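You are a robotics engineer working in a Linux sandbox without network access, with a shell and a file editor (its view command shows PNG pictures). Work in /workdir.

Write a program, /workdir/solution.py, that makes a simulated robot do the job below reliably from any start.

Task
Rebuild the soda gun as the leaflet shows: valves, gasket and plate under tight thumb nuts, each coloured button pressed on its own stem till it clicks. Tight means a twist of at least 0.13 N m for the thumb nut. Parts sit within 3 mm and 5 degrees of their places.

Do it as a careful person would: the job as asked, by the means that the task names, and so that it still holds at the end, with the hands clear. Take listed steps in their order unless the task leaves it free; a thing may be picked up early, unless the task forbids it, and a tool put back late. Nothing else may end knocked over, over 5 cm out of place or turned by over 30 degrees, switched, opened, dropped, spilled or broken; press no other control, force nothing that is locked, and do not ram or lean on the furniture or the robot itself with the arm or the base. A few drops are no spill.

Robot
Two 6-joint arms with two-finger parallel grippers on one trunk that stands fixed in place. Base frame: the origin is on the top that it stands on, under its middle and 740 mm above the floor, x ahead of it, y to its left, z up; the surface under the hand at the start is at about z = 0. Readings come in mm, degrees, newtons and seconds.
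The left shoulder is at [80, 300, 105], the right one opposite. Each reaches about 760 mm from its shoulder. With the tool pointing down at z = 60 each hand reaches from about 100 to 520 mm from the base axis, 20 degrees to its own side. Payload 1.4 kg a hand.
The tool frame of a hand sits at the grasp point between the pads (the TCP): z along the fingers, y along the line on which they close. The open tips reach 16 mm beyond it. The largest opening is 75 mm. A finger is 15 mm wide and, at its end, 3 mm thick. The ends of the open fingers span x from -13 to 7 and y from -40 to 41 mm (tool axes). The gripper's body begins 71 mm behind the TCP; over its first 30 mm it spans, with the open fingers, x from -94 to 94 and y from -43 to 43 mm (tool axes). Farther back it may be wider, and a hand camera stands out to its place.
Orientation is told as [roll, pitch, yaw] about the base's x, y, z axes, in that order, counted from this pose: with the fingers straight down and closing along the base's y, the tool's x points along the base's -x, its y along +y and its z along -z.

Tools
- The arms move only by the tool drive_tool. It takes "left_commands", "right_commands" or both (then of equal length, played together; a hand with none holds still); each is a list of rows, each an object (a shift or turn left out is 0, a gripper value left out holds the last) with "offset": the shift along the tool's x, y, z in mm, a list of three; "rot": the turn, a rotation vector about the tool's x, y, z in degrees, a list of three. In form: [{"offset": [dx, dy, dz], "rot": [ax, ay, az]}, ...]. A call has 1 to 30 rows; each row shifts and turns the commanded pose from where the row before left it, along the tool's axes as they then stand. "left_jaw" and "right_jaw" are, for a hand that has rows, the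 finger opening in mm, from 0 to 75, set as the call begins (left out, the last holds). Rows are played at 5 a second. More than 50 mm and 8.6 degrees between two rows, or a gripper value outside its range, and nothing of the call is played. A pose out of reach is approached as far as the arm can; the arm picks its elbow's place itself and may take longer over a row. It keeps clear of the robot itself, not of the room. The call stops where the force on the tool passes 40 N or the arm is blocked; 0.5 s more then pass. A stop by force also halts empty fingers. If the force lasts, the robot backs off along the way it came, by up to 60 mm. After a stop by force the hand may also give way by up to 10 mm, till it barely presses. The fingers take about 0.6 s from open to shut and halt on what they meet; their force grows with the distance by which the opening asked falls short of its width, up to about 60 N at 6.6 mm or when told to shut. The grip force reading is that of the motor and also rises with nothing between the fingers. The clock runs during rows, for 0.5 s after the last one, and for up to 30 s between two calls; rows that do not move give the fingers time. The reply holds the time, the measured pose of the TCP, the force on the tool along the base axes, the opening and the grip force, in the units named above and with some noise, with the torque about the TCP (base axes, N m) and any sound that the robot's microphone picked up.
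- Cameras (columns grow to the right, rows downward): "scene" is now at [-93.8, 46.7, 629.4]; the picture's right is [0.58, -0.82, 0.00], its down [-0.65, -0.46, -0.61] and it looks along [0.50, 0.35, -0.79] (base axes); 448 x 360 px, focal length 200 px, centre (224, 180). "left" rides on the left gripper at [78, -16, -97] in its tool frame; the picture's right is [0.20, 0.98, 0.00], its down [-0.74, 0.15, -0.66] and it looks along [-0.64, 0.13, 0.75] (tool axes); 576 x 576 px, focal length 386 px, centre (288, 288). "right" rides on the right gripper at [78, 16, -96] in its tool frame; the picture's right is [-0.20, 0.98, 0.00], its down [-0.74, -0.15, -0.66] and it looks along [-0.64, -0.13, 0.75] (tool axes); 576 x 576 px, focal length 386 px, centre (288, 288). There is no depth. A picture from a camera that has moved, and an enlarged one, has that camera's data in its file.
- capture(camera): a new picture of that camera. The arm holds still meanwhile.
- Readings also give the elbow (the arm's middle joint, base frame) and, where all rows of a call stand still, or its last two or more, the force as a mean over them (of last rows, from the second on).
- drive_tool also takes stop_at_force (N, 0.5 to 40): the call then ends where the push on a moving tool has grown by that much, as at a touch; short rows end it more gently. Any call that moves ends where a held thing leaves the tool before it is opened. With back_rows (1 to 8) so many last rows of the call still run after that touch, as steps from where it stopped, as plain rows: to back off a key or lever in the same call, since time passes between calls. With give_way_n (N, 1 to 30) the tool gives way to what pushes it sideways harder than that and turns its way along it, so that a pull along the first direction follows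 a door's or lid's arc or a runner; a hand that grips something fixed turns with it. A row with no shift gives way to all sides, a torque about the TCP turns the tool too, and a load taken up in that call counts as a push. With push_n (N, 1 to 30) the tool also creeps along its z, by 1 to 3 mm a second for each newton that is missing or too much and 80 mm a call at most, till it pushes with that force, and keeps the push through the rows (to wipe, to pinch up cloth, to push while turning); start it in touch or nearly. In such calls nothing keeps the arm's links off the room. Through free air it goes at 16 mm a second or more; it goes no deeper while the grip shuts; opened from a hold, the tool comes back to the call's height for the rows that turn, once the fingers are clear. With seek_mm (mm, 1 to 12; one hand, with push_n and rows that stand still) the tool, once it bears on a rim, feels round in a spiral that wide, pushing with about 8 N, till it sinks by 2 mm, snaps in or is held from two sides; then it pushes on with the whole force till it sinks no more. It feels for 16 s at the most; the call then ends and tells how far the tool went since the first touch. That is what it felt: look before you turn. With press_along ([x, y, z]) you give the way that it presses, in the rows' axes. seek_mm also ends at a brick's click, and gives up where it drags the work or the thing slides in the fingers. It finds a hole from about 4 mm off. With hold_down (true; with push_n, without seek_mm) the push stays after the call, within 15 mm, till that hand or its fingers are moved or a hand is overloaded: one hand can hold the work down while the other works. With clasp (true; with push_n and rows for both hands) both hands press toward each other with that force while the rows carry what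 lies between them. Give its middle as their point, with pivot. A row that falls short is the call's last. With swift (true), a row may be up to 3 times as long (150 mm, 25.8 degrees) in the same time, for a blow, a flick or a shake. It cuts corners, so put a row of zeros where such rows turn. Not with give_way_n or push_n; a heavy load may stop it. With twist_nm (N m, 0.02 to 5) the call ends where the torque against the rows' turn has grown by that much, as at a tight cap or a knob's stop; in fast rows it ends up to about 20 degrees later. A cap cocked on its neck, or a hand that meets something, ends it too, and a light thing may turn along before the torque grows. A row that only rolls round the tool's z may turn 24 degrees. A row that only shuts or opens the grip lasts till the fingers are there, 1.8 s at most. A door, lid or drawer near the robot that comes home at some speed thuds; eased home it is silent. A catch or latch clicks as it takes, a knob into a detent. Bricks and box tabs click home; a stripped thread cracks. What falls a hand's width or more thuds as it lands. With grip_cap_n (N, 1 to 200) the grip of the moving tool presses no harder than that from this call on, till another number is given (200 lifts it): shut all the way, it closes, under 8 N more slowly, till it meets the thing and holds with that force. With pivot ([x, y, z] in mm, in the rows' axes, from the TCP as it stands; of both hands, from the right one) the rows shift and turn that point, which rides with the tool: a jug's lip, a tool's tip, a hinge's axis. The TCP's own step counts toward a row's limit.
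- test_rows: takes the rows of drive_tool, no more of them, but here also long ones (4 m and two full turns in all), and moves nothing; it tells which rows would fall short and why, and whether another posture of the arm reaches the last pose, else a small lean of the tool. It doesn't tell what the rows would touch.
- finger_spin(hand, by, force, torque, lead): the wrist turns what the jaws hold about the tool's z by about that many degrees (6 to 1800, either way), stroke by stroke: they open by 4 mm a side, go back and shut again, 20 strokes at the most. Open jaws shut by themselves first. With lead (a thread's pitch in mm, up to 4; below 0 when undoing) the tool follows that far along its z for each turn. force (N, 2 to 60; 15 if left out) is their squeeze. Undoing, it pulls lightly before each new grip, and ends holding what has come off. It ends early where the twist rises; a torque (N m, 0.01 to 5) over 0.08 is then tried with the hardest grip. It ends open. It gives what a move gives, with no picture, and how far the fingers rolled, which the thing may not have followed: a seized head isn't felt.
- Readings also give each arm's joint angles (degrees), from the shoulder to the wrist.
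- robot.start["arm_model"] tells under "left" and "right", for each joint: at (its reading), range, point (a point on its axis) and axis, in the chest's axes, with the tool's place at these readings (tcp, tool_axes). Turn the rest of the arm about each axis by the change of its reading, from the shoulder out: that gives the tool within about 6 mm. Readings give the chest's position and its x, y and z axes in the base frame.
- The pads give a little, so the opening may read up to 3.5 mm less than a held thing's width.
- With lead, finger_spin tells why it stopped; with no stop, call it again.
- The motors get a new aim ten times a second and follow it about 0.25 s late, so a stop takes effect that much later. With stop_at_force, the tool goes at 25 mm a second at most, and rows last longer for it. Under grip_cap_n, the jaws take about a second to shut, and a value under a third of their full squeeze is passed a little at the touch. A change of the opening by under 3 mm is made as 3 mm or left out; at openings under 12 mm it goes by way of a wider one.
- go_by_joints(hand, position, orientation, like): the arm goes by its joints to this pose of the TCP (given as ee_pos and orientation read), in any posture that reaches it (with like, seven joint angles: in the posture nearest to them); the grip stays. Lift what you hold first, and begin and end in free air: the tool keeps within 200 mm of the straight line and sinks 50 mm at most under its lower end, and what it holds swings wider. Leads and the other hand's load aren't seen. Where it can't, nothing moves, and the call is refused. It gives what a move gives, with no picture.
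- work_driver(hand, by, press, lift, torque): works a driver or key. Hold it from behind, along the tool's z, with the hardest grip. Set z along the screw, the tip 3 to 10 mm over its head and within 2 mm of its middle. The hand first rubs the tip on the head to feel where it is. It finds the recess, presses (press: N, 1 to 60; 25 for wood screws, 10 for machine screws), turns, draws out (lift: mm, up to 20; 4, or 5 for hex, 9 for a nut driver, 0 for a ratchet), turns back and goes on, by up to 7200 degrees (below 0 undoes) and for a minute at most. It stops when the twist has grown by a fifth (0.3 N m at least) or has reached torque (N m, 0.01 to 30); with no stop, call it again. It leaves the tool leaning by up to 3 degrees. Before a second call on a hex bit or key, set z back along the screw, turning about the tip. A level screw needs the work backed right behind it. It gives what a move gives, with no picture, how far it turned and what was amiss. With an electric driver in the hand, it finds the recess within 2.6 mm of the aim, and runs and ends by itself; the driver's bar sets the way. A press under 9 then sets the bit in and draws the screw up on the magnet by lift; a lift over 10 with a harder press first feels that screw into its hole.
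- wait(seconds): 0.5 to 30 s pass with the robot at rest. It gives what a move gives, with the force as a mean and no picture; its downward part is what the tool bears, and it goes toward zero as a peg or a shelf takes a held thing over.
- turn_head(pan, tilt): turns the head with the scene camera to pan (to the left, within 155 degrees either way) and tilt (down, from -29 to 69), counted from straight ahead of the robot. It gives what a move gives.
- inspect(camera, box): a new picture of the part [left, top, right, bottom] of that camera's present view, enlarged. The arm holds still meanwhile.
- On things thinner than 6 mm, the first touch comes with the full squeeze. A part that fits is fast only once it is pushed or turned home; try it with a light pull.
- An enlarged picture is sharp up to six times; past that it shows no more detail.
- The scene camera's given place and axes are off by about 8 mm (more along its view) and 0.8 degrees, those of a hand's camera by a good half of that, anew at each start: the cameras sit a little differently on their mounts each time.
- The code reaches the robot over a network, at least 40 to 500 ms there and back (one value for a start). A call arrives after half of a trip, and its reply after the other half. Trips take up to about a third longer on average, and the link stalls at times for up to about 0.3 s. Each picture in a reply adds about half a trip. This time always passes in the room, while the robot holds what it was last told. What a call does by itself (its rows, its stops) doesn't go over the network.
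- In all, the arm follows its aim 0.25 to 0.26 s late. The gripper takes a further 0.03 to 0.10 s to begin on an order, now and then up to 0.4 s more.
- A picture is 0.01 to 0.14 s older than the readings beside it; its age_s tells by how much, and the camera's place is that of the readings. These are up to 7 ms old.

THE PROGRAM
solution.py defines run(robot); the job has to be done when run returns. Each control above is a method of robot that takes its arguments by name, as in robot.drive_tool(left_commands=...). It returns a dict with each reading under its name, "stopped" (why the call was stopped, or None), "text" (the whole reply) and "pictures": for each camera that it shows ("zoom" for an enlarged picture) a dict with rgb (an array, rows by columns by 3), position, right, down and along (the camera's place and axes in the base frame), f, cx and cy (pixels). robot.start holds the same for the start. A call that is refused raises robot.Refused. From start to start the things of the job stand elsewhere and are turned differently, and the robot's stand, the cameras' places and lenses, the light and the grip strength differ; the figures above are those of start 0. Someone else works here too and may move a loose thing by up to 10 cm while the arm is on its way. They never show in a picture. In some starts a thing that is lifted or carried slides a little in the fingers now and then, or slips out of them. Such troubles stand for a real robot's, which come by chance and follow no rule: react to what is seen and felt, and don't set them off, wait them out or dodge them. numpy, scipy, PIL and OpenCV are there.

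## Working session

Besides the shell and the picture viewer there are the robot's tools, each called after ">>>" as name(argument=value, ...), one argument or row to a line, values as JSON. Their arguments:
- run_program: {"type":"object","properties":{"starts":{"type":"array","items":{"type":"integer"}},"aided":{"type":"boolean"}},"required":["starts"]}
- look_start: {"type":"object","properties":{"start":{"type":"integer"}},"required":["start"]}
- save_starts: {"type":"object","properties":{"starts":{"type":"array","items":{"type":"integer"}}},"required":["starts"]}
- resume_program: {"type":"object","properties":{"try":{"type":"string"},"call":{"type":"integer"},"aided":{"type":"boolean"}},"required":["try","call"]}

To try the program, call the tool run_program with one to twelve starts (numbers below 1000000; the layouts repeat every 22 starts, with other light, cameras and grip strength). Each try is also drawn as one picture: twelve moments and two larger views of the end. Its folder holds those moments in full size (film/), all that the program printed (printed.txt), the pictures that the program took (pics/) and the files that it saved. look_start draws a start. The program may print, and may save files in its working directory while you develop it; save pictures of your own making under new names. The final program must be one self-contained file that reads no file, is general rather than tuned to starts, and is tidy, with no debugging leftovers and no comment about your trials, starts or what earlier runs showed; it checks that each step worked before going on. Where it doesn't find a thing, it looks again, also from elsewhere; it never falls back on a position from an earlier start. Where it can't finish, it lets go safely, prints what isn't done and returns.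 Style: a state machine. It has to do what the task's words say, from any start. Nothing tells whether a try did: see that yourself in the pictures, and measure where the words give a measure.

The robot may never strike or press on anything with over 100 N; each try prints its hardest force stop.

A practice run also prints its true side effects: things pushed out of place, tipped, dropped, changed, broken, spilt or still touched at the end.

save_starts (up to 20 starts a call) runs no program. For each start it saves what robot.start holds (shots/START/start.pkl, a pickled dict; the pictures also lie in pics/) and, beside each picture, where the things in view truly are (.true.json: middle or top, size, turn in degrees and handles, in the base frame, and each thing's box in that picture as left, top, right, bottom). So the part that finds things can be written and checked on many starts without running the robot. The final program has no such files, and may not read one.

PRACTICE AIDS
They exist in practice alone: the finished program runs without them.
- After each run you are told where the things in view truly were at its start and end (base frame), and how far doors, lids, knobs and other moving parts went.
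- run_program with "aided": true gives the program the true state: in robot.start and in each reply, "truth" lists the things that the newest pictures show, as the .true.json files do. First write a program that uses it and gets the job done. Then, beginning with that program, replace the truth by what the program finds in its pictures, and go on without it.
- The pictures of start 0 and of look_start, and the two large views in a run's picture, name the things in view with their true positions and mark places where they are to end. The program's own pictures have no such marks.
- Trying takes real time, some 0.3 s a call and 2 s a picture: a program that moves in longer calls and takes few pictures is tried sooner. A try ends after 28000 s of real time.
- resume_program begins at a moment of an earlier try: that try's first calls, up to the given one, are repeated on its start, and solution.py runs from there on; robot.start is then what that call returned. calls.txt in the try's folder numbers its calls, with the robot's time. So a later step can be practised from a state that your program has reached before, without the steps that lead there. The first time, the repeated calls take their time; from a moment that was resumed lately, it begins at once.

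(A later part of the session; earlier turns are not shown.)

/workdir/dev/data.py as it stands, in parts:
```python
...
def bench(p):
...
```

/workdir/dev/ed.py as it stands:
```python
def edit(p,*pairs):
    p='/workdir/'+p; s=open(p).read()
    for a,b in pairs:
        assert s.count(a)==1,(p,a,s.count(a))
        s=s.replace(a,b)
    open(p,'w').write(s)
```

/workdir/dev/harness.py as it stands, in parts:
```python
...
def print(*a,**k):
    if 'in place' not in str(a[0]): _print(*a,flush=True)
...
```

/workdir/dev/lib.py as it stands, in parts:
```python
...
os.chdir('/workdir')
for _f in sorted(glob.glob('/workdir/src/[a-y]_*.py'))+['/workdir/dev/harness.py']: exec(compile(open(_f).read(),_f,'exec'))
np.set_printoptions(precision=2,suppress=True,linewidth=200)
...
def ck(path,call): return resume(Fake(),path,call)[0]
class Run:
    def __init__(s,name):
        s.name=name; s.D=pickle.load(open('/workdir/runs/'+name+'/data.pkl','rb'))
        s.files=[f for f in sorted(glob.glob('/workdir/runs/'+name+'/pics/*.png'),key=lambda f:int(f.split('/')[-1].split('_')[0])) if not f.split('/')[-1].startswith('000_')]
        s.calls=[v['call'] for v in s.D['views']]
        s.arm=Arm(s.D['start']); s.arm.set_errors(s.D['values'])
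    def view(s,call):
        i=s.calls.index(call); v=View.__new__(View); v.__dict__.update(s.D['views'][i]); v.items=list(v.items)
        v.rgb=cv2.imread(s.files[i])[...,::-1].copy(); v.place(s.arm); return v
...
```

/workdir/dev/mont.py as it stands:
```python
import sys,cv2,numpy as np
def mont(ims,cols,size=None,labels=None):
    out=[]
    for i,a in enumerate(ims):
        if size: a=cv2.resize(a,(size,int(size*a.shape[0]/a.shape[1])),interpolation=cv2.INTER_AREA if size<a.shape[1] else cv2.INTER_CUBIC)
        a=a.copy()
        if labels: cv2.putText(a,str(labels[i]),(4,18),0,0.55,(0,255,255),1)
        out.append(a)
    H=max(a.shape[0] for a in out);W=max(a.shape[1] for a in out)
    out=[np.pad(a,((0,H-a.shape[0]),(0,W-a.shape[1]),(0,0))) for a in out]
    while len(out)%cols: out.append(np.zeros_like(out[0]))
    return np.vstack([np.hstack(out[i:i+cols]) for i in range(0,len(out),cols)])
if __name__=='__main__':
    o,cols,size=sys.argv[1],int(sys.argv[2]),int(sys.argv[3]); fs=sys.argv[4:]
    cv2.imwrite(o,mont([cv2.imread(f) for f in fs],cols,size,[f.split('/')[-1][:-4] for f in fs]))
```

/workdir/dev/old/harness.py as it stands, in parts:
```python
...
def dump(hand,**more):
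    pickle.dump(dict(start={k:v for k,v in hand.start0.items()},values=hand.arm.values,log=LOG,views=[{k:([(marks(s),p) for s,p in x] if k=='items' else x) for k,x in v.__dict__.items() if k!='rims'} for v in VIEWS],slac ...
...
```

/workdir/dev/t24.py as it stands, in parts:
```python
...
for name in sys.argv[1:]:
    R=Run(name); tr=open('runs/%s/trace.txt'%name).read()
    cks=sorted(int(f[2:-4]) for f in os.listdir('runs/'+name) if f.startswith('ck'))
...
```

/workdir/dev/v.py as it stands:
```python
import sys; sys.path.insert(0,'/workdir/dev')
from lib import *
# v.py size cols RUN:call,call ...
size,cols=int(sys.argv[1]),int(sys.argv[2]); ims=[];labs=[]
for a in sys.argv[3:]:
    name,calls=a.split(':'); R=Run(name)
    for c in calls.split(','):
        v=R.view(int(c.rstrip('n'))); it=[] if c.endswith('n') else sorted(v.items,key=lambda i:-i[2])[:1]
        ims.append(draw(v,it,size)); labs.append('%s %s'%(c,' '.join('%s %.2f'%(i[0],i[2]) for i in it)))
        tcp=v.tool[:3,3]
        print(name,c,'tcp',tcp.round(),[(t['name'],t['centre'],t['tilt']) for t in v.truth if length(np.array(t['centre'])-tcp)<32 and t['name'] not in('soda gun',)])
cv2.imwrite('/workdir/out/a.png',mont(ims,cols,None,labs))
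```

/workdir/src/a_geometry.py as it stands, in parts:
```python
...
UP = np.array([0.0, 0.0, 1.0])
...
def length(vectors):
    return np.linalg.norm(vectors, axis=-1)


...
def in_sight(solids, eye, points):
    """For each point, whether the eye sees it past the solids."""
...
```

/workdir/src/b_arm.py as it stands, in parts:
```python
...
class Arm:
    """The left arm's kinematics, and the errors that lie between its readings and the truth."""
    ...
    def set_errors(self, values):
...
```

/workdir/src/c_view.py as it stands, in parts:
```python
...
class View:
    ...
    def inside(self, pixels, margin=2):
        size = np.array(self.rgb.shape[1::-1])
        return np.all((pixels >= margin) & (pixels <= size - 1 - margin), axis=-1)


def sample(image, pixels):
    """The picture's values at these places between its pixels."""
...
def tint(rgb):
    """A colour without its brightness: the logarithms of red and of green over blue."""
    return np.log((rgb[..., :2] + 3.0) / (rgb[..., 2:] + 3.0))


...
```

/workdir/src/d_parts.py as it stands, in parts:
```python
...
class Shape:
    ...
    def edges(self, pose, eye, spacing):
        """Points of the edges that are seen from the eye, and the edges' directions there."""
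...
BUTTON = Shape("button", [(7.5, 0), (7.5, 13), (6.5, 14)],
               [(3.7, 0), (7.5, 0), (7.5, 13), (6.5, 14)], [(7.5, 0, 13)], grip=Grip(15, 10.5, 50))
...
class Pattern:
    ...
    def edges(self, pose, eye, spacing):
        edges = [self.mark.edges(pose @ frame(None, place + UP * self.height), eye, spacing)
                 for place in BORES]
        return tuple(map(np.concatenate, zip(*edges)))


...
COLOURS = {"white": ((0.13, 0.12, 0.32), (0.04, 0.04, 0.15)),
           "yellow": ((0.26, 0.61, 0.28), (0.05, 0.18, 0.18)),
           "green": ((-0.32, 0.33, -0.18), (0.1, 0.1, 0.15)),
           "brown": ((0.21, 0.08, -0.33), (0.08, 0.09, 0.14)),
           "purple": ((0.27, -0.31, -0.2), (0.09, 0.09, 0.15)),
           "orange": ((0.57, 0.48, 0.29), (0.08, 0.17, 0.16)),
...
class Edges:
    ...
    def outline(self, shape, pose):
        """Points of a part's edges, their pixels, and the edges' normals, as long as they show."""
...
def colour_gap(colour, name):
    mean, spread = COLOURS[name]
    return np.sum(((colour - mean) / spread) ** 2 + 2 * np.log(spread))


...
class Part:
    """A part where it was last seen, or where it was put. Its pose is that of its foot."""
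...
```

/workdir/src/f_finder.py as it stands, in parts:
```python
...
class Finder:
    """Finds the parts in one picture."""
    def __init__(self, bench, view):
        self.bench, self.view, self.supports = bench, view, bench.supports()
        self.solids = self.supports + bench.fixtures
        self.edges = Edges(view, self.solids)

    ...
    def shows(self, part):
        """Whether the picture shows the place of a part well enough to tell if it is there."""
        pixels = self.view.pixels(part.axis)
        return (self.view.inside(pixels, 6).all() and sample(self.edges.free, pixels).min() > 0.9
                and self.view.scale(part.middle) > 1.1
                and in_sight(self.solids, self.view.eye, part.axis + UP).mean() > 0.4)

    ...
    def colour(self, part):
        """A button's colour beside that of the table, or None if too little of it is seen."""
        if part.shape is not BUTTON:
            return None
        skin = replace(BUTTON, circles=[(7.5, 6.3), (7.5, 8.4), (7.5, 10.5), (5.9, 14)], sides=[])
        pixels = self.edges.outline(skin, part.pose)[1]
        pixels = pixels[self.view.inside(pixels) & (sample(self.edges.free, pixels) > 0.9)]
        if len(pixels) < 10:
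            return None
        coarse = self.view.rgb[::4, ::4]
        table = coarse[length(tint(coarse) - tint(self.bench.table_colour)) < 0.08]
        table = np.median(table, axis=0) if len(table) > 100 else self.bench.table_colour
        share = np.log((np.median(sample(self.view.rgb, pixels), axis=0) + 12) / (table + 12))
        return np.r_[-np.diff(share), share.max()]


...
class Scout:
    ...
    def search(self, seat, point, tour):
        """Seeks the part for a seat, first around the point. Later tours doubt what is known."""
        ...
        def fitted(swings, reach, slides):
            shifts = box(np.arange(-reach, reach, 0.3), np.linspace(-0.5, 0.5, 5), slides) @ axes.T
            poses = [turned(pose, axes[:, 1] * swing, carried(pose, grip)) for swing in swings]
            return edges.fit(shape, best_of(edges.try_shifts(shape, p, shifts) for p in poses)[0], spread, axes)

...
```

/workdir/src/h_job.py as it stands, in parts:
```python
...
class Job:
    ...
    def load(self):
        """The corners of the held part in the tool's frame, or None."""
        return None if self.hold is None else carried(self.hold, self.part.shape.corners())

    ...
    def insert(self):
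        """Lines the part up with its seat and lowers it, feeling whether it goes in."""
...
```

```bash
cd /workdir; cat > /tmp/s.py <<'E'
import pickle,numpy as np
np.set_printoptions(precision=2,suppress=True)
R=pickle.load(open('/tmp/r3.pkl','rb'))
prev=None;F=[]
for r in R:
    if not(prev and prev[0]==r[0] and prev[4]): F.append(r)
    prev=r
for nm in('valve','button','thumb nut'):
    X=[r for r in F if r[2]==nm and abs(r[3])<4 and abs(r[7])<25]
    E=np.array([r[5] for r in X]);D=np.array([r[6] for r in X])
    print(nm,len(X),'dh mean',D.mean(0),'sd',D.std(0),'err mean',E.mean(0),'sd',E.std(0))
    for k in(0,2):
        A=np.c_[np.ones(len(X)),D[:,0],D[:,2]];c=np.linalg.lstsq(A,E[:,k],rcond=None)[0];print('  err',k,'coef',c,'res sd',(E[:,k]-A@c).std().round(2))
    for name in sorted({r[0] for r in X}):
        if nm=='valve':
            Y=[r for r in X if r[0]==name]; print('   ',name,len(Y),np.mean([r[5] for r in Y],0),np.mean([r[6] for r in Y],0))
E
python3 /tmp/s.py
```

```text
valve 80 dh mean [ 0.04 -0.29 -0.72] sd [0.62 0.14 0.66] err mean [ 0.13  0.05 -0.38] sd [0.43 0.32 0.7 ]
  err 0 coef [-0.09  0.2  -0.3 ] res sd 0.33
  err 2 coef [ 0.04 -0.44  0.56] res sd 0.43
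    029_start9 7 [ 0.09  0.17 -0.5 ] [ 0.36 -0.36 -0.43]
    030_start10 3 [ 0.19  0.01 -0.65] [ 0.33 -0.4  -1.13]
    030_start11 6 [-0.08 -0.11  0.1 ] [ 0.02 -0.18 -0.75]
    030_start12 7 [ 0.54 -0.03 -1.2 ] [ 0.4  -0.41 -1.5 ]
    030_start13 6 [-0.04  0.08  0.12] [ 0.13 -0.25 -0.43]
    030_start14 5 [ 0.43  0.23 -1.06] [ 0.62 -0.58 -1.08]
    030_start15 6 [ 0.58  0.17 -1.1 ] [ 0.38 -0.45 -1.37]
    030_start16 6 [ 0.19 -0.02 -0.55] [-0.15 -0.15 -1.  ]
    030_start17 7 [-0.08  0.13 -0.01] [-0.23 -0.21 -0.47]
    030_start18 7 [ 0.27  0.09 -0.71] [ 0.24 -0.27 -0.91]
    030_start19 7 [ 0.06  0.12 -0.02] [-0.49 -0.31 -0.3 ]
    030_start2 7 [-0.21 -0.17  0.18] [ 0.01 -0.2  -0.14]
    030_start28 6 [-0.14 -0.01  0.18] [-0.95 -0.1  -0.22]
button 77 dh mean [-0.5  -0.21  0.32] sd [0.41 0.08 0.51] err mean [-0.26 -0.    0.53] sd [0.44 0.42 0.43]
  err 0 coef [-0.09  0.2  -0.22] res sd 0.42
  err 2 coef [ 0.29 -0.29  0.31] res sd 0.37
thumb nut 20 dh mean [-0.45 -0.26  0.04] sd [0.28 0.07 0.38] err mean [ 0.56 -0.02  0.23] sd [0.35 0.37 0.43]
  err 0 coef [ 0.51 -0.11 -0.07] res sd 0.35
  err 2 coef [ 0.03 -0.38  0.52] res sd 0.37
```

```bash
cd /workdir; cat > dev/t25.py <<'E'
import sys; sys.path.insert(0,'/workdir/dev')
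from lib import *
import re
rows=[]
for name in sys.argv[2:]:
    R=Run(name); tr=open('runs/%s/trace.txt'%name).read()
    calls={int(c):k for k,c in re.findall(r'\[(ident|confirm|gauge|seated)@(\d+)',tr)}
    cks=sorted(int(f[2:-4]) for f in os.listdir('runs/'+name) if f.startswith('ck')); lastck=None
    for c,k in sorted(calls.items()):
        if c not in R.calls: continue
        d=R.D['views'][R.calls.index(c)]
        items=[i for i in d['items'] if i[0]=='button' and i[2]>0.55]
        if not items: continue
        nm,pose,s=max(items,key=lambda i:i[2]); p=Part(BUTTON,pose)
        T=[t for t in d['truth'] if t['name'].endswith(' button') and length(np.array(t['centre'])-p.middle)<10]
        if not T or p.tilt>40: continue
        cc=max(x for x in cks if x<=c)
        if cc!=lastck: job=ck(name,cc); lastck=cc
        v=R.view(c); F=Finder(job.bench,v)
        col=F.colour(p)
        if col is not None: rows.append((name,c,k,T[0]['name'].split()[0],col,p.middle))
pickle.dump(rows,open(sys.argv[1],'wb'))
E
export OMP_NUM_THREADS=1; (python3 dev/t25.py /tmp/c1.pkl 030_start10 030_start11 030_start12 030_start13 030_start14 030_start15 &  python3 dev/t25.py /tmp/c2.pkl 030_start17 029_start9 030_start19 030_start28 030_start2 030_start16 030_start18; wait); cat > /tmp/s.py <<'E'
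import sys; sys.path.insert(0,'/workdir/dev')
from lib import *
R=pickle.load(open('/tmp/c1.pkl','rb'))+pickle.load(open('/tmp/c2.pkl','rb'))
for k in('ident','confirm','gauge','seated'):
    X=[r for r in R if r[2]==k]; M=[]
    for r in X:
        g={n:colour_gap(r[4],n) for n in COLOURS}; own=g.pop(r[3]); o=min(g,key=g.get); M.append(g[o]-own)
        if M[-1]<6 and k in('ident','confirm'): print('  ',r[0],r[1],k,r[3],'->',o,'%.1f'%M[-1],r[4],r[5].round())
    print(k,len(X),'wrong',sum(m<0 for m in M))
E
python3 /tmp/s.py; python3 dev/v.py 360 4 030_start11:803n,911n,915n,930n,942n,802n
```

```text
ident 49 wrong 0
   030_start11 803 confirm purple -> white -68.3 [0.13 0.12 0.92] [408. 244.   7.]
   030_start11 915 confirm purple -> white -67.8 [0.14 0.12 0.92] [407. 243.   7.]
   030_start11 930 confirm purple -> white -65.7 [0.14 0.12 0.87] [407. 242.   7.]
   030_start12 670 confirm brown -> orange 2.3 [ 0.41  0.36 -0.27] [150. 464.   7.]
   030_start15 648 confirm brown -> yellow -0.5 [ 0.34  0.27 -0.05] [256. 150.   7.]
   030_start19 559 confirm white -> brown -20.9 [ 0.01  0.01 -0.24] [139. 337.   7.]
   030_start19 583 confirm yellow -> brown -23.4 [ 0.03  0.24 -0.18] [255.  61.   7.]
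   030_start19 666 confirm purple -> brown -0.3 [ 0.12 -0.12 -0.19] [211. 373.   7.]
   030_start19 692 confirm orange -> brown -25.1 [ 0.19  0.17 -0.03] [204. 217.   7.]
   030_start19 717 confirm blue -> brown -1.3 [-0.   -0.05 -0.18] [150. 263.   7.]
   030_start19 744 confirm red -> brown 1.9 [0.35 0.02 0.02] [253. 128.   7.]
   030_start28 672 confirm brown -> orange 3.6 [ 0.38  0.26 -0.1 ] [285.  57.   7.]
   030_start18 639 confirm brown -> yellow 5.1 [ 0.37  0.34 -0.28] [238. 438.   7.]
confirm 91 wrong 9
gauge 92 wrong 4
seated 87 wrong 20
030_start11 803n tcp [419. 247.  67.] []
030_start11 911n tcp [446.  95. 139.] []
030_start11 915n tcp [419. 246.  66.] []
030_start11 930n tcp [416. 245.  64.] []
030_start11 942n tcp [446.  93. 139.] []
030_start11 802n tcp [420. 247.  68.] []
```

View /workdir/out/a.png

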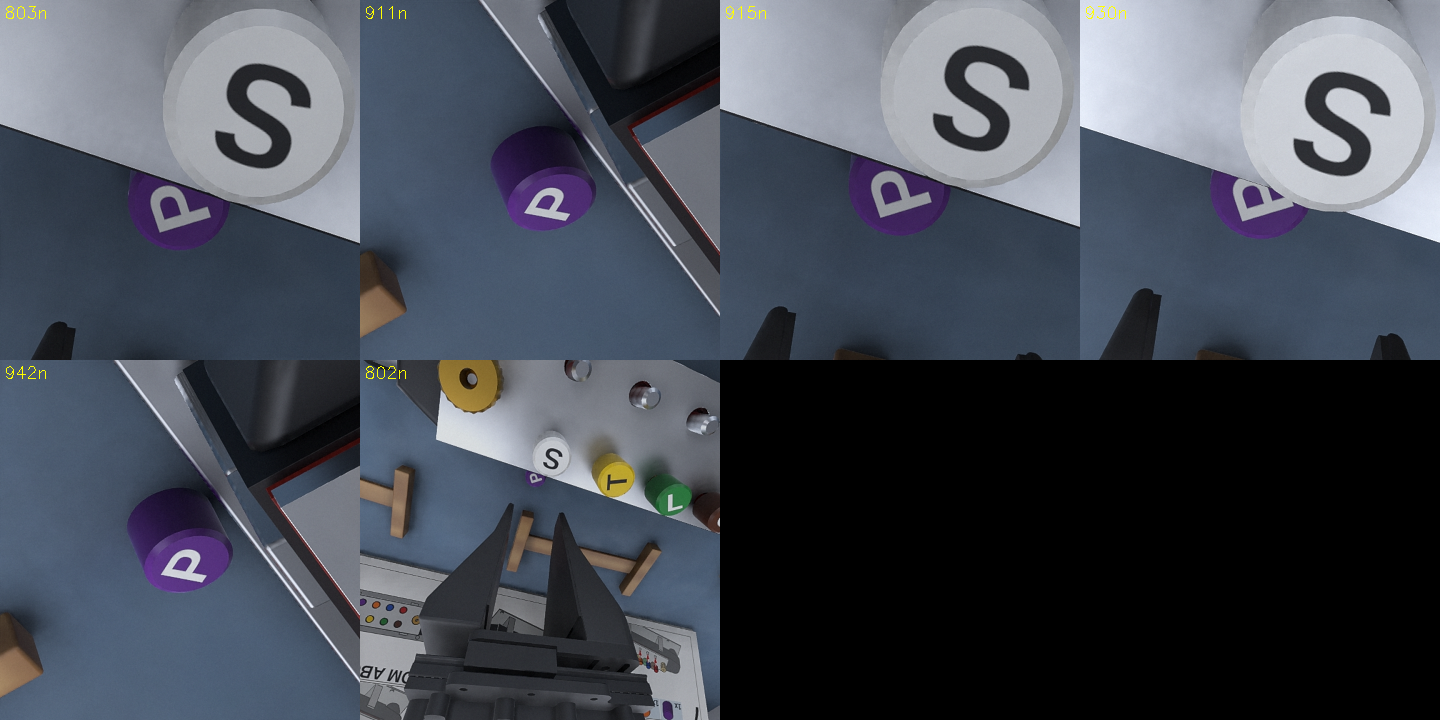

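```bash
cd /workdir; python3 - <<'E'
import sys; sys.path.insert(0,'dev')
from ed import edit
edit('dev/lib.py',("s.arm=Arm(s.D['start']); s.arm.set_errors(s.D['values'])","""s.arm=Arm(s.D['start']); s.arm.set_errors(s.D['values'])
        s.cks=sorted(int(f[2:-4]) for f in os.listdir('runs/'+name) if f.startswith('ck'))
        if s.cks and name>='028': s.arm.base=ck(name,s.cks[0]).hand.arm.base"""))
E
cat src/c_view.py | sed -n 1,110p
```

```text
# ---------------------------------------------------------------------------------- pictures

class View:
    """A picture of the hand camera, with the place that it was truly taken from."""

    def __init__(self, picture, arm, joints, slack, opening):
        self.rgb = np.asarray(picture["rgb"], np.uint8)
        self.focal = picture["f"]
        self.centre = np.array([picture["cx"], picture["cy"]]) - 0.5
        self.joints, self.slack, self.opening = joints, slack, opening
        self.place(arm)

    def place(self, arm):
        self.tool = arm.true_pose(self.joints, self.slack)
        self.camera = self.tool @ arm.mount
        self.eye = self.camera[:3, 3]

    @cached_property
    def rims(self):
        return hole_rims(self)

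    def pixels(self, points):
        seen = (np.asarray(points, float) - self.eye) @ self.camera[:3, :3]
        return seen[..., :2] / np.maximum(seen[..., 2:], 1) * self.focal + self.centre

    def sights(self, pixels):
        """The directions, in the camera's axes, in which these pixels look."""
        flat = (np.asarray(pixels, float) - self.centre) / self.focal
        return np.concatenate([flat, np.ones_like(flat[..., :1])], axis=-1)

    def on_level(self, pixels, height):
        rays = self.sights(pixels) @ self.camera[:3, :3].T
        return self.eye + rays * (height - self.eye[2]) / np.minimum(rays[..., 2:], -1e-3)

    def scale(self, point):
        """Pixels per mm at that point."""
        return self.focal / np.maximum((point - self.eye) @ self.camera[:3, 2], 1)

    def inside(self, pixels, margin=2):
        size = np.array(self.rgb.shape[1::-1])
        return np.all((pixels >= margin) & (pixels <= size - 1 - margin), axis=-1)


def sample(image, pixels):
    """The picture's values at these places between its pixels."""
    pixels = np.asarray(pixels, np.float32)
    flat = pixels.reshape(-1, 2)
    padded = np.pad(flat, ((0, -len(flat) % 1024), (0, 0))).reshape(-1, 1024, 2)
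    values = cv2.remap(np.asarray(image, np.float32), padded, None, cv2.INTER_LINEAR,
                       borderMode=cv2.BORDER_REPLICATE)
    return values.reshape(-1, *image.shape[2:])[:len(flat)].reshape(
        pixels.shape[:-1] + image.shape[2:])


def peak_places(profiles, steps):
    """Where each row has its peak, between the steps."""
    k = np.clip(profiles.argmax(axis=1), 1, len(steps) - 2)
    before, at, after = (profiles[np.arange(len(k)), k + d] for d in (-1, 0, 1))
    between = np.clip(0.5 * (before - after) / np.minimum(before - 2 * at + after, -1e-9), -1, 1)
    return steps[k] + between * (steps[1] - steps[0])


def ellipse_of(points):
    """The best ellipse's middle, half axes and directions, and how far the points stray from it."""
    middle, size, angle = cv2.fitEllipse(points.astype(np.float32))
    half, axes = np.maximum(np.array(size) / 2, 0.1), turn(UP * angle)[:2, :2]
    stray = (length((points - middle) @ axes / half) - 1).std() * half.min()
    return np.array(middle), half, axes, stray


def circle_of(points):
    """The middle and radius of the best circle through points of one level."""
    flat = points[:, :2] - points[0, :2]
    fit = np.linalg.lstsq(np.c_[2 * flat, np.ones(len(flat))], (flat ** 2).sum(1), rcond=None)[0]
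    return points[0] + [fit[0], fit[1], 0], length(flat - fit[:2]).mean()


def hole_rims(view, widest=45):
    """The rims of all round, dark holes, as pixels."""
    red = view.rgb[..., 0].astype(np.float32)
    smooth = cv2.GaussianBlur(red, (0, 0), 0.8)
    around = cv2.morphologyEx(smooth, cv2.MORPH_CLOSE, np.ones((widest, widest), np.uint8))
    ring = np.array([heading(angle)[:2] for angle in np.arange(32) * 360 / 32])
    steps = np.arange(-2.5, 3.6, 0.25)
    rims = []
    for share in (0.3, 0.55, 0.75):
        dark = cv2.morphologyEx((smooth < share * around).astype(np.uint8), cv2.MORPH_OPEN,
                                np.ones((2, 2), np.uint8))
        for outline in cv2.findContours(dark, cv2.RETR_LIST, cv2.CHAIN_APPROX_NONE)[0]:
            points = outline[:, 0].astype(float)
            if not (14 < len(points) < 4.5 * widest and view.inside(points).all()):
                continue
            middle, half, axes, stray = ellipse_of(points)
            if not (stray < 0.5 + half.min() / 100 and half.min() > 2
                    and half.max() < 2.6 * half.min()):
                continue
            points, normals = middle + (ring * half) @ axes.T, unit((ring / half) @ axes.T)
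            profiles = sample(red, points[:, None] + normals[:, None] * steps[:, None])
            slopes = ndimage.gaussian_filter1d(profiles, 2, axis=1, order=1, mode="nearest")
            points = points + normals * peak_places(slopes, steps)[:, None]
            middle, half, _, stray = ellipse_of(points)
            if stray < 0.3 + half.min() / 100 and all(length(middle - rim.mean(0)) > 4 for rim in rims):
                rims.append(points)
    return rims


def hole_grid(across, along):
    return np.array([[x * across, y * along, 0] for x in (0.5, -0.5) for y in (1.5, 0.5, -0.5, -1.5)])
```

```bash
cd /workdir; python3 - <<'E'
import sys; sys.path.insert(0,'dev')
from ed import edit
edit('src/f_finder.py',
('''        self.solids = self.supports + bench.fixtures
''','''        self.solids = self.supports + bench.fixtures + [part.solid for part in bench.parts if bench.fitted(part)]
'''),
('''        pixels = self.edges.outline(skin, part.pose)[1]
        pixels = pixels[self.view.inside(pixels) & (sample(self.edges.free, pixels) > 0.9)]
''','''        points, pixels, _ = self.edges.outline(skin, part.pose)
        pixels = pixels[self.view.inside(pixels) & (sample(self.edges.free, pixels) > 0.9)
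                        & in_sight(self.solids, self.view.eye, points - 2 * UP)]
'''))
E
cat > dev/t26.py <<'E'
import sys; sys.path.insert(0,'/workdir/dev')
from lib import *
import re
rows=[]
def raw(F,p):
    skin = replace(BUTTON, circles=[(7.5, 6.3), (7.5, 8.4), (7.5, 10.5), (5.9, 14)], sides=[])
    points,pixels,_=F.edges.outline(skin,p.pose)
    ok=F.view.inside(pixels)&(sample(F.edges.free,pixels)>0.9)&in_sight(F.solids,F.view.eye,points-2*UP)
    if ok.sum()<10: return None
    c=sample(F.view.rgb,pixels[ok]); top=points[ok][:,2]>p.pose[2,3]+13
    coarse=F.view.rgb[::4,::4]; table=coarse[length(tint(coarse)-tint(F.bench.table_colour))<0.08]
    return dict(rgb=np.median(c,0),top=np.median(c[top],0) if top.sum()>4 else None,hi=np.median(c[c.sum(1)>=np.median(c.sum(1))],0),table=np.median(table,0) if len(table)>100 else None,n=len(table),ref=F.bench.table_colour)
for name in sys.argv[2:]:
    R=Run(name); tr=open('runs/%s/trace.txt'%name).read()
    if name<'028': R.arm.base=ck(name,R.cks[0]).hand.arm.base
    calls={int(c):k for k,c in re.findall(r'\[(ident|confirm|gauge)@(\d+)',tr)}; lastck=None
    for c,k in sorted(calls.items()):
        if c not in R.calls: continue
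        d=R.D['views'][R.calls.index(c)]
        items=[i for i in d['items'] if i[0]=='button' and i[2]>0.55]
        if not items: continue
        nm,pose,s=max(items,key=lambda i:i[2]); p=Part(BUTTON,pose)
        T=[t for t in d['truth'] if t['name'].endswith(' button') and length(np.array(t['centre'])-p.middle)<12]
        if not T or p.tilt>40: continue
        cc=max(x for x in R.cks if x<=c)
        if cc!=lastck: job=ck(name,cc); lastck=cc
        F=Finder(job.bench,R.view(c)); r=raw(F,p)
        if r: rows.append(dict(r,run=name,call=c,k=k,name=T[0]['name'].split()[0],at=p.middle))
    job=ck(name,R.cks[0]); T={t['name']:t for d in R.D['views'] if d['call']<=R.cks[0] for t in d['truth'] if t['name'].endswith(' button')}
    for d in R.D['views']:
        if d['call']>R.cks[0] or d['focal']>450: continue
        F=None
        for p in job.bench.parts:
            t=[n for n,t in T.items() if length(np.array(t['centre'])-p.middle)<12]
            if p.shape is not BUTTON or not t: continue
            F=F or Finder(job.bench,R.view(d['call']))
            if not F.shows(p): continue
            q=replace(p,pose=F.edges.search(BUTTON,p.pose,2.0)[0]); r=raw(F,q)
            if r: rows.append(dict(r,run=name,call=d['call'],k='wide',name=t[0].split()[0],at=p.middle))
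pickle.dump(rows,open(sys.argv[1],'wb'))
E
export OMP_NUM_THREADS=1; (python3 dev/t26.py /tmp/c1.pkl 030_start10 030_start11 030_start12 030_start13 030_start14 030_start15 024_start1 024_start3 024_start4 024_start5 &  python3 dev/t26.py /tmp/c2.pkl 030_start17 029_start9 030_start19 030_start28 030_start2 030_start16 030_start18 024_start6 024_start7 024_start8 023_start0; wait); cat > /tmp/s.py <<'E'
import sys; sys.path.insert(0,'/workdir/dev')
from lib import *
R=pickle.load(open('/tmp/c1.pkl','rb'))+pickle.load(open('/tmp/c2.pkl','rb'))
def feat(r):
    t=r['ref'] if r['table'] is None else r['table']; s=np.log((r['rgb']+12)/(t+12)); return np.r_[-np.diff(s),s.max()]
cols=dict(white=(128,128,128),yellow=(0,220,220),green=(0,160,0),brown=(20,60,110),purple=(160,0,160),orange=(0,130,255),blue=(255,0,0),red=(0,0,255))
im=np.full((600,1200,3),255,np.uint8)
for r in R:
    f=feat(r)
    for k,(a,b) in enumerate(((0,1),(0,2))):
        c=(int(k*600+220+f[a]*300),int(380-f[b]*300))
        if r['k']=='wide': cv2.circle(im,c,1,cols[r['name']],-1)
        elif r['k']=='gauge': cv2.drawMarker(im,c,cols[r['name']],cv2.MARKER_CROSS,7)
        else: cv2.circle(im,c,4,cols[r['name']],1)
cv2.imwrite('out/a.png',im)
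for k in('wide','ident','confirm','gauge'):
    X=[r for r in R if r['k']==k]; M=[]
    for r in X:
        g={n:colour_gap(feat(r),n) for n in COLOURS}; own=g.pop(r['name']); o=min(g,key=g.get); M.append(g[o]-own)
        if M[-1]<6 and k in('ident','confirm'): print('  ',r['run'],r['call'],k,r['name'],'->',o,'%.1f'%M[-1],feat(r),r['rgb'],r['table'],r['ref'])
    print(k,len(X),'wrong',sum(m<0 for m in M))
E
python3 /tmp/s.py
```

```text
Traceback (most recent call last):
  File "/workdir/dev/t26.py", line 14, in <module>
    R=Run(name); tr=open('runs/%s/trace.txt'%name).read()
                    ~~~~^^^^^^^^^^^^^^^^^^^^^^^^^^
FileNotFoundError: [Errno 2] No such file or directory: 'runs/023_start0/trace.txt'
Traceback (most recent call last):
  File "/tmp/s.py", line 9, in <module>
    f=feat(r)
  File "/tmp/s.py", line 5, in feat
    t=r['ref'] if r['table'] is None else r['table']; s=np.log((r['rgb']+12)/(t+12)); return np.r_[-np.diff(s),s.max()]
                  ~^^^^^^^^^
TypeError: tuple indices must be integers or slices, not str
```

View /workdir/out/a.png

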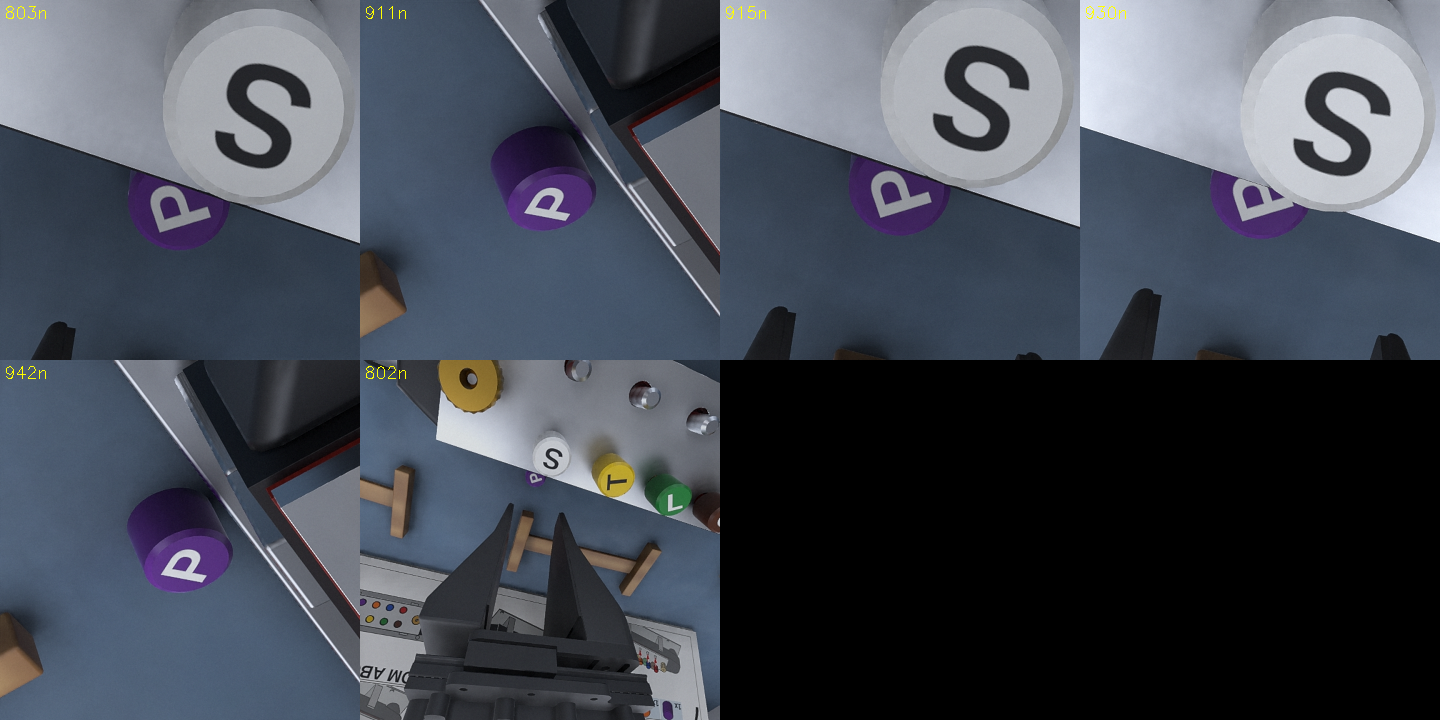

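```bash
cd /workdir; export OMP_NUM_THREADS=1; python3 dev/t26.py /tmp/c2.pkl 030_start17 029_start9 030_start19 030_start28 030_start2 030_start16 030_start18 024_start6 024_start7 024_start8; python3 /tmp/s.py; cp /tmp/s.py dev/t27.py
```

```text
wide 709 wrong 3
ident 47 wrong 0
   030_start12 670 confirm brown -> orange 1.4 [ 0.42  0.36 -0.27] [46.04 35.22 28.77] [ 64.  82. 104.] [ 80. 102. 128.]
   024_start5 623 confirm brown -> orange -25.0 [ 0.55  0.35 -0.05] [79.44 53.08 42.72] [ 84. 107. 130.] [ 87. 111. 137.]
   030_start18 639 confirm brown -> yellow 4.9 [ 0.38  0.34 -0.27] [63.68 50.21 39.88] [ 87. 107. 128.] [100. 123. 146.]
confirm 126 wrong 1
gauge 124 wrong 0
```

View /workdir/out/a.png

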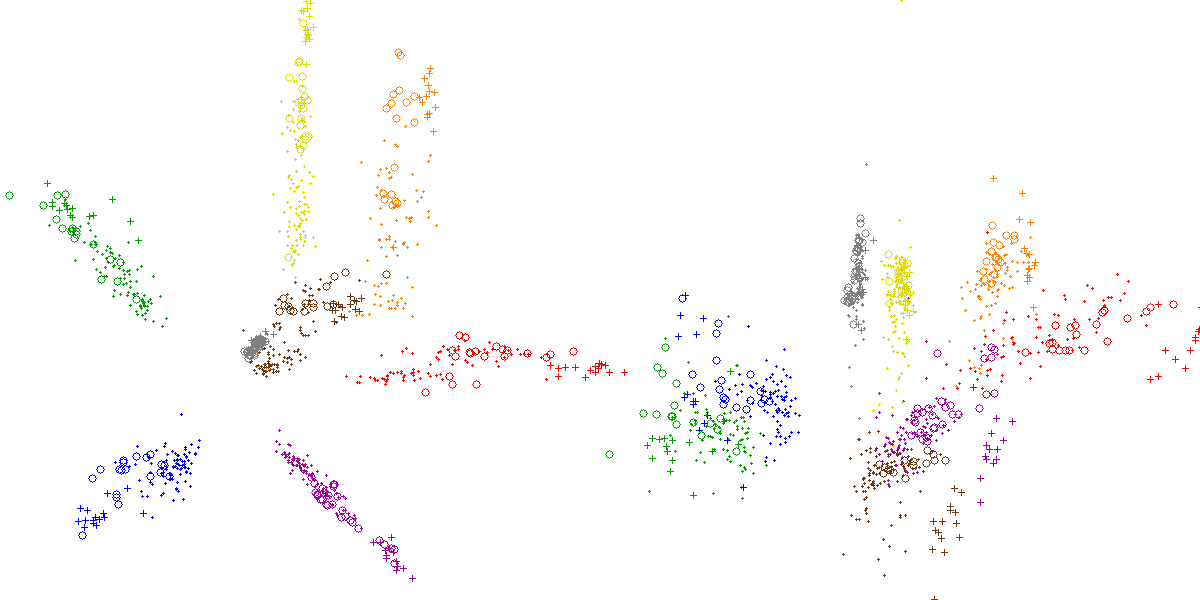

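```bash
cd /workdir; cat > /tmp/s.py <<'E'
import sys; sys.path.insert(0,'/workdir/dev')
from lib import *
R=pickle.load(open('/tmp/c1.pkl','rb'))+pickle.load(open('/tmp/c2.pkl','rb'))
cols=dict(white=(128,128,128),yellow=(0,220,220),green=(0,160,0),brown=(20,60,110),purple=(160,0,160),orange=(0,130,255),blue=(255,0,0),red=(0,0,255))
im=np.full((1000,1200,3),255,np.uint8)
for row,key in enumerate(('top','hi')):
  for r in R:
    if r[key] is None: continue
    t=r['ref'] if r['table'] is None else r['table']; s=np.log((r[key]+12)/(t+12)); f=np.r_[-np.diff(s),s.max()]
    for k,(a,b) in enumerate(((0,1),(0,2))):
        c=(int(k*600+220+f[a]*230),int(row*500+330-f[b]*200))
        if r['k']=='wide': cv2.circle(im,c,1,cols[r['name']],-1)
        elif r['k']=='gauge': cv2.drawMarker(im,c,cols[r['name']],cv2.MARKER_CROSS,7)
        else: cv2.circle(im,c,4,cols[r['name']],1)
cv2.imwrite('out/a.png',im); print(sum(r['top'] is None for r in R),len(R))
E
python3 /tmp/s.py
```

```text
1 1006
```

View /workdir/out/a.png

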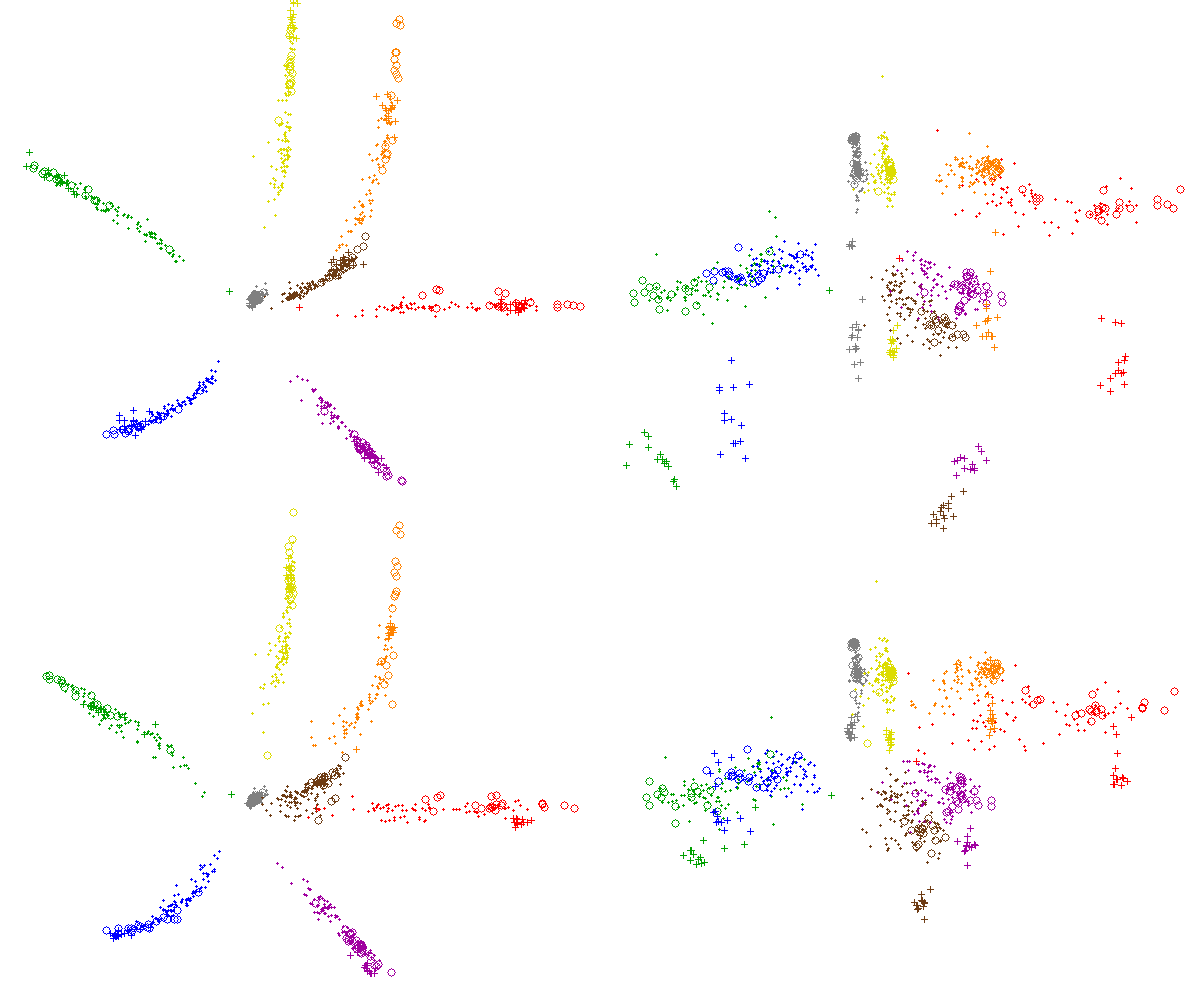

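```bash
cd /workdir; cat > /tmp/s.py <<'E'
import sys; sys.path.insert(0,'/workdir/dev')
from lib import *
R=pickle.load(open('/tmp/c1.pkl','rb'))+pickle.load(open('/tmp/c2.pkl','rb'))
tb=lambda r:r['ref'] if r['table'] is None else r['table']
W=np.array([r['hi']/tb(r) for r in R if r['name']=='white' and r['k']!='gauge']); W=W[:,2:]/W; print('table tint',np.median(W,0),W.std(0))
T=np.median(W,0)
def hsv(r): return cv2.cvtColor((r['hi']/tb(r)*T).astype(np.float32)[None,None],cv2.COLOR_RGB2HSV)[0,0]
for k in(('wide',),('ident','confirm'),('gauge',)):
  print(k)
  for n in COLOURS:
    A=np.array([hsv(r) for r in R if r['name']==n and r['k'] in k]); A[:,0]=(A[:,0]+30)%360-30
    print('  %7s %3d'%(n,len(A)),*[np.percentile(A[:,j],[0,3,50,97,100]).round(2 if j else 0) for j in range(3)])
E
python3 /tmp/s.py
```

```text
table tint [0.7  0.83 1.  ] [0.02 0.01 0.  ]
('wide',)
    white  83 [-14.   1.  91. 302. 314.] [0.   0.   0.02 0.08 0.09] [1.29 1.35 1.66 1.88 1.9 ]
   yellow 102 [46. 47. 49. 56. 64.] [0.31 0.43 0.61 0.78 0.81] [1.22 1.34 1.62 1.97 2.93]
    green  85 [133. 133. 138. 158. 180.] [0.22 0.27 0.48 0.61 0.63] [0.84 0.88 1.04 1.24 1.55]
    brown 105 [-28. -20.   6. 320. 329.] [0.02 0.08 0.2  0.44 0.46] [0.58 0.62 0.77 0.92 0.98]
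   purple  94 [254. 261. 269. 273. 274.] [0.3  0.37 0.49 0.59 0.6 ] [0.96 1.02 1.18 1.28 1.31]
   orange  81 [18. 20. 23. 27. 32.] [0.42 0.45 0.66 0.81 0.83] [1.32 1.35 1.6  1.79 1.86]
     blue  84 [219. 220. 222. 224. 224.] [0.38 0.42 0.61 0.73 0.74] [1.12 1.21 1.36 1.51 1.54]
      red  75 [-18. -12.  -4.  -1.   1.] [0.24 0.26 0.53 0.72 0.74] [1.06 1.08 1.3  1.64 1.78]
('ident', 'confirm')
    white  35 [ -0.   0. 202. 295. 304.] [0.   0.   0.01 0.03 0.05] [1.52 1.57 1.92 1.99 1.99]
   yellow  21 [46. 46. 48. 50. 51.] [0.27 0.49 0.74 0.82 0.84] [1.16 1.34 1.64 1.7  1.7 ]
    green  17 [133. 134. 135. 139. 140.] [0.34 0.43 0.61 0.66 0.67] [0.87 0.9  1.02 1.18 1.27]
    brown  16 [-24. -15.  12.  15.  17.] [0.24 0.25 0.34 0.47 0.51] [0.61 0.62 0.7  0.74 0.74]
   purple  28 [266. 268. 271. 274. 274.] [0.45 0.51 0.57 0.63 0.63] [1.09 1.09 1.17 1.28 1.29]
   orange  17 [19. 20. 26. 28. 28.] [0.7  0.71 0.85 0.91 0.91] [1.62 1.62 1.68 1.74 1.75]
     blue  19 [220. 220. 222. 224. 224.] [0.55 0.6  0.73 0.78 0.79] [1.26 1.26 1.34 1.53 1.57]
      red  20 [-4. -3. -1.  0.  0.] [0.56 0.57 0.69 0.79 0.8 ] [1.26 1.29 1.37 1.51 1.51]
('gauge',)
    white  20 [204. 205. 217. 264. 301.] [0.   0.01 0.06 0.07 0.07] [1.18 1.22 1.3  1.35 1.36]
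   yellow  15 [48. 48. 48. 50. 50.] [0.76 0.77 0.79 0.82 0.82] [1.09 1.11 1.17 1.23 1.24]
    green  15 [128. 131. 137. 156. 168.] [0.12 0.23 0.58 0.62 0.63] [0.68 0.69 0.72 0.96 0.96]
    brown  15 [10. 10. 11. 13. 13.] [0.35 0.35 0.4  0.43 0.44] [0.4  0.41 0.44 0.47 0.48]
   purple  14 [266. 267. 268. 270. 270.] [0.61 0.61 0.65 0.67 0.68] [0.82 0.84 0.92 1.07 1.11]
   orange  15 [17. 20. 25. 25. 25.] [0.54 0.66 0.83 0.85 0.85] [1.2  1.21 1.3  1.84 1.88]
     blue  15 [220. 220. 221. 222. 223.] [0.74 0.75 0.81 0.84 0.84] [0.99 0.99 1.08 1.53 1.55]
      red  15 [-8. -7. -3. -3. -3.] [0.28 0.48 0.76 0.79 0.8 ] [0.9  0.9  0.94 1.34 1.38]
```

```bash
cd /workdir; sed -n 2p runs/030_start11/trace.txt; grep -o "CHOOSE:5[0-9][0-9].\{0,260\}" runs/030_start11/trace.txt | cut -c1-250; cat dev/stock.py
```

```text
  gasket [471. 309.  13.] 1.00; plate [460.  90.  14.] 1.00; brown button [277. 165.   7.] 0.95 col -14/19; orange button [251. 471.   7.] 1.00 col -11/34; valve [238. 159.  18.] 0.97; valve [355. 437.  18.] 0.81; valve [254. 243.  19.] 0.98; valve [230. 358.  18.] 0.98; thumb nut [222. 200.  10.] 0.97; valve [255. 414.  18.] 0.92; valve [203. 316.  18.] 0.99; yellow button [292.  98.   7.] 1.00 col -13/16; thumb nut [188. 133.  10.] 0.95; red button [137. 196.   7.] 0.94 col -11/20; blue button [365.  73.   7.] 0.90 col -13/23; white button [363. 591.   7.] 0.97 col -16/18; valve [446. 579.  18.] 0.93; brown button [409. 375.   7.] 0.87 col -6/7; purple button [408. 244.   7.] 0.88 col -13/21; valve [405. 201.  18.] 0.84 shifts [array([ 0.6, -0.1,  0. ]), array([ 0.9,  0.1, -0.3])] gun [359.  281.4]
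CHOOSE:556 APPROACH:556 [grasp y0 p0 r0 a0 o27] AIM:559 [confirm@561 0.98 [363. 591.   7.] [-0.2  0.5  0.1] t0 col -16/18] TAKE:561 CARRY:571 GAUGE:573 [gauge@574 0.74 [ 0.5 -0.2 -1.3] lean -0.1->-0.0] INSERT:574 [rim@575 1.07 [ 1.2 -0.2  0.1]] PRESS
CHOOSE:587 APPROACH:587 [grasp y0 p0 r0 a0 o27] AIM:589 [confirm@591 1.06 [292.  98.   7.] [ 0.4 -0.5 -0. ] t0 col -8/19] TAKE:591 CARRY:597 GAUGE:599 [gauge@600 0.82 [-0.5 -0.2  0.4] lean 0.0->0.2] INSERT:600 [rim@601 0.85 [ 0.9 -0.7  0.1]] PRESS:61
import sys; sys.path.insert(0,'/workdir/dev')
from lib import *
np.set_printoptions(precision=1,suppress=True,linewidth=220)
for name in sys.argv[2:]:
    R=Run(name); c=min(int(f[2:-4]) for f in os.listdir('runs/'+name) if f.startswith('ck')); job=ck(name,c); b=job.bench
    T={}
    for v in R.D['views']:
        if v['call']<=c:
            for t in v['truth']:
                if any(k in t['name'] for k in ('spool','nut',' button')): T[tuple(np.round(np.array(t['centre'])/3).tolist())]=t
    P=[p for p in b.parts if p.shape in ROUND]; out=[]; errs=[]
    for t in T.values():
        p=min(P,key=lambda p:length(p.middle-t['centre'])); d=p.middle-t['centre']
        if length(d)>10: out.append('MISS %s %s t%s'%(t['name'],t['centre'],t.get('tilt')))
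        else:
            errs.append(d); p.hit=1
            if p.kind.split()[0]!=t['name'].split()[0]: out.append('WRONG %s as %s'%(t['name'],p.kind))
    out+=['EXTRA %s %s %.2f'%(p.kind,p.middle,p.score) for p in P if not hasattr(p,'hit')]
    print(name,len(T),'gun',b.gun.pose[:2,3],'err',np.mean(errs,0)[:2],np.abs(errs).max(0)[:2],'min %.2f'%min(p.score for p in P),out)
    if sys.argv[1]=='plan':
        for p in b.parts:
            seat=[s for s in b.seats if s.kind==p.kind][0]; t=time.time(); g=job.planner.taking(p,seat)
            if g is None or time.time()-t>3: print('    ',p.kind,p.middle,NOTES[-1],'%.0fs'%(time.time()-t))
```

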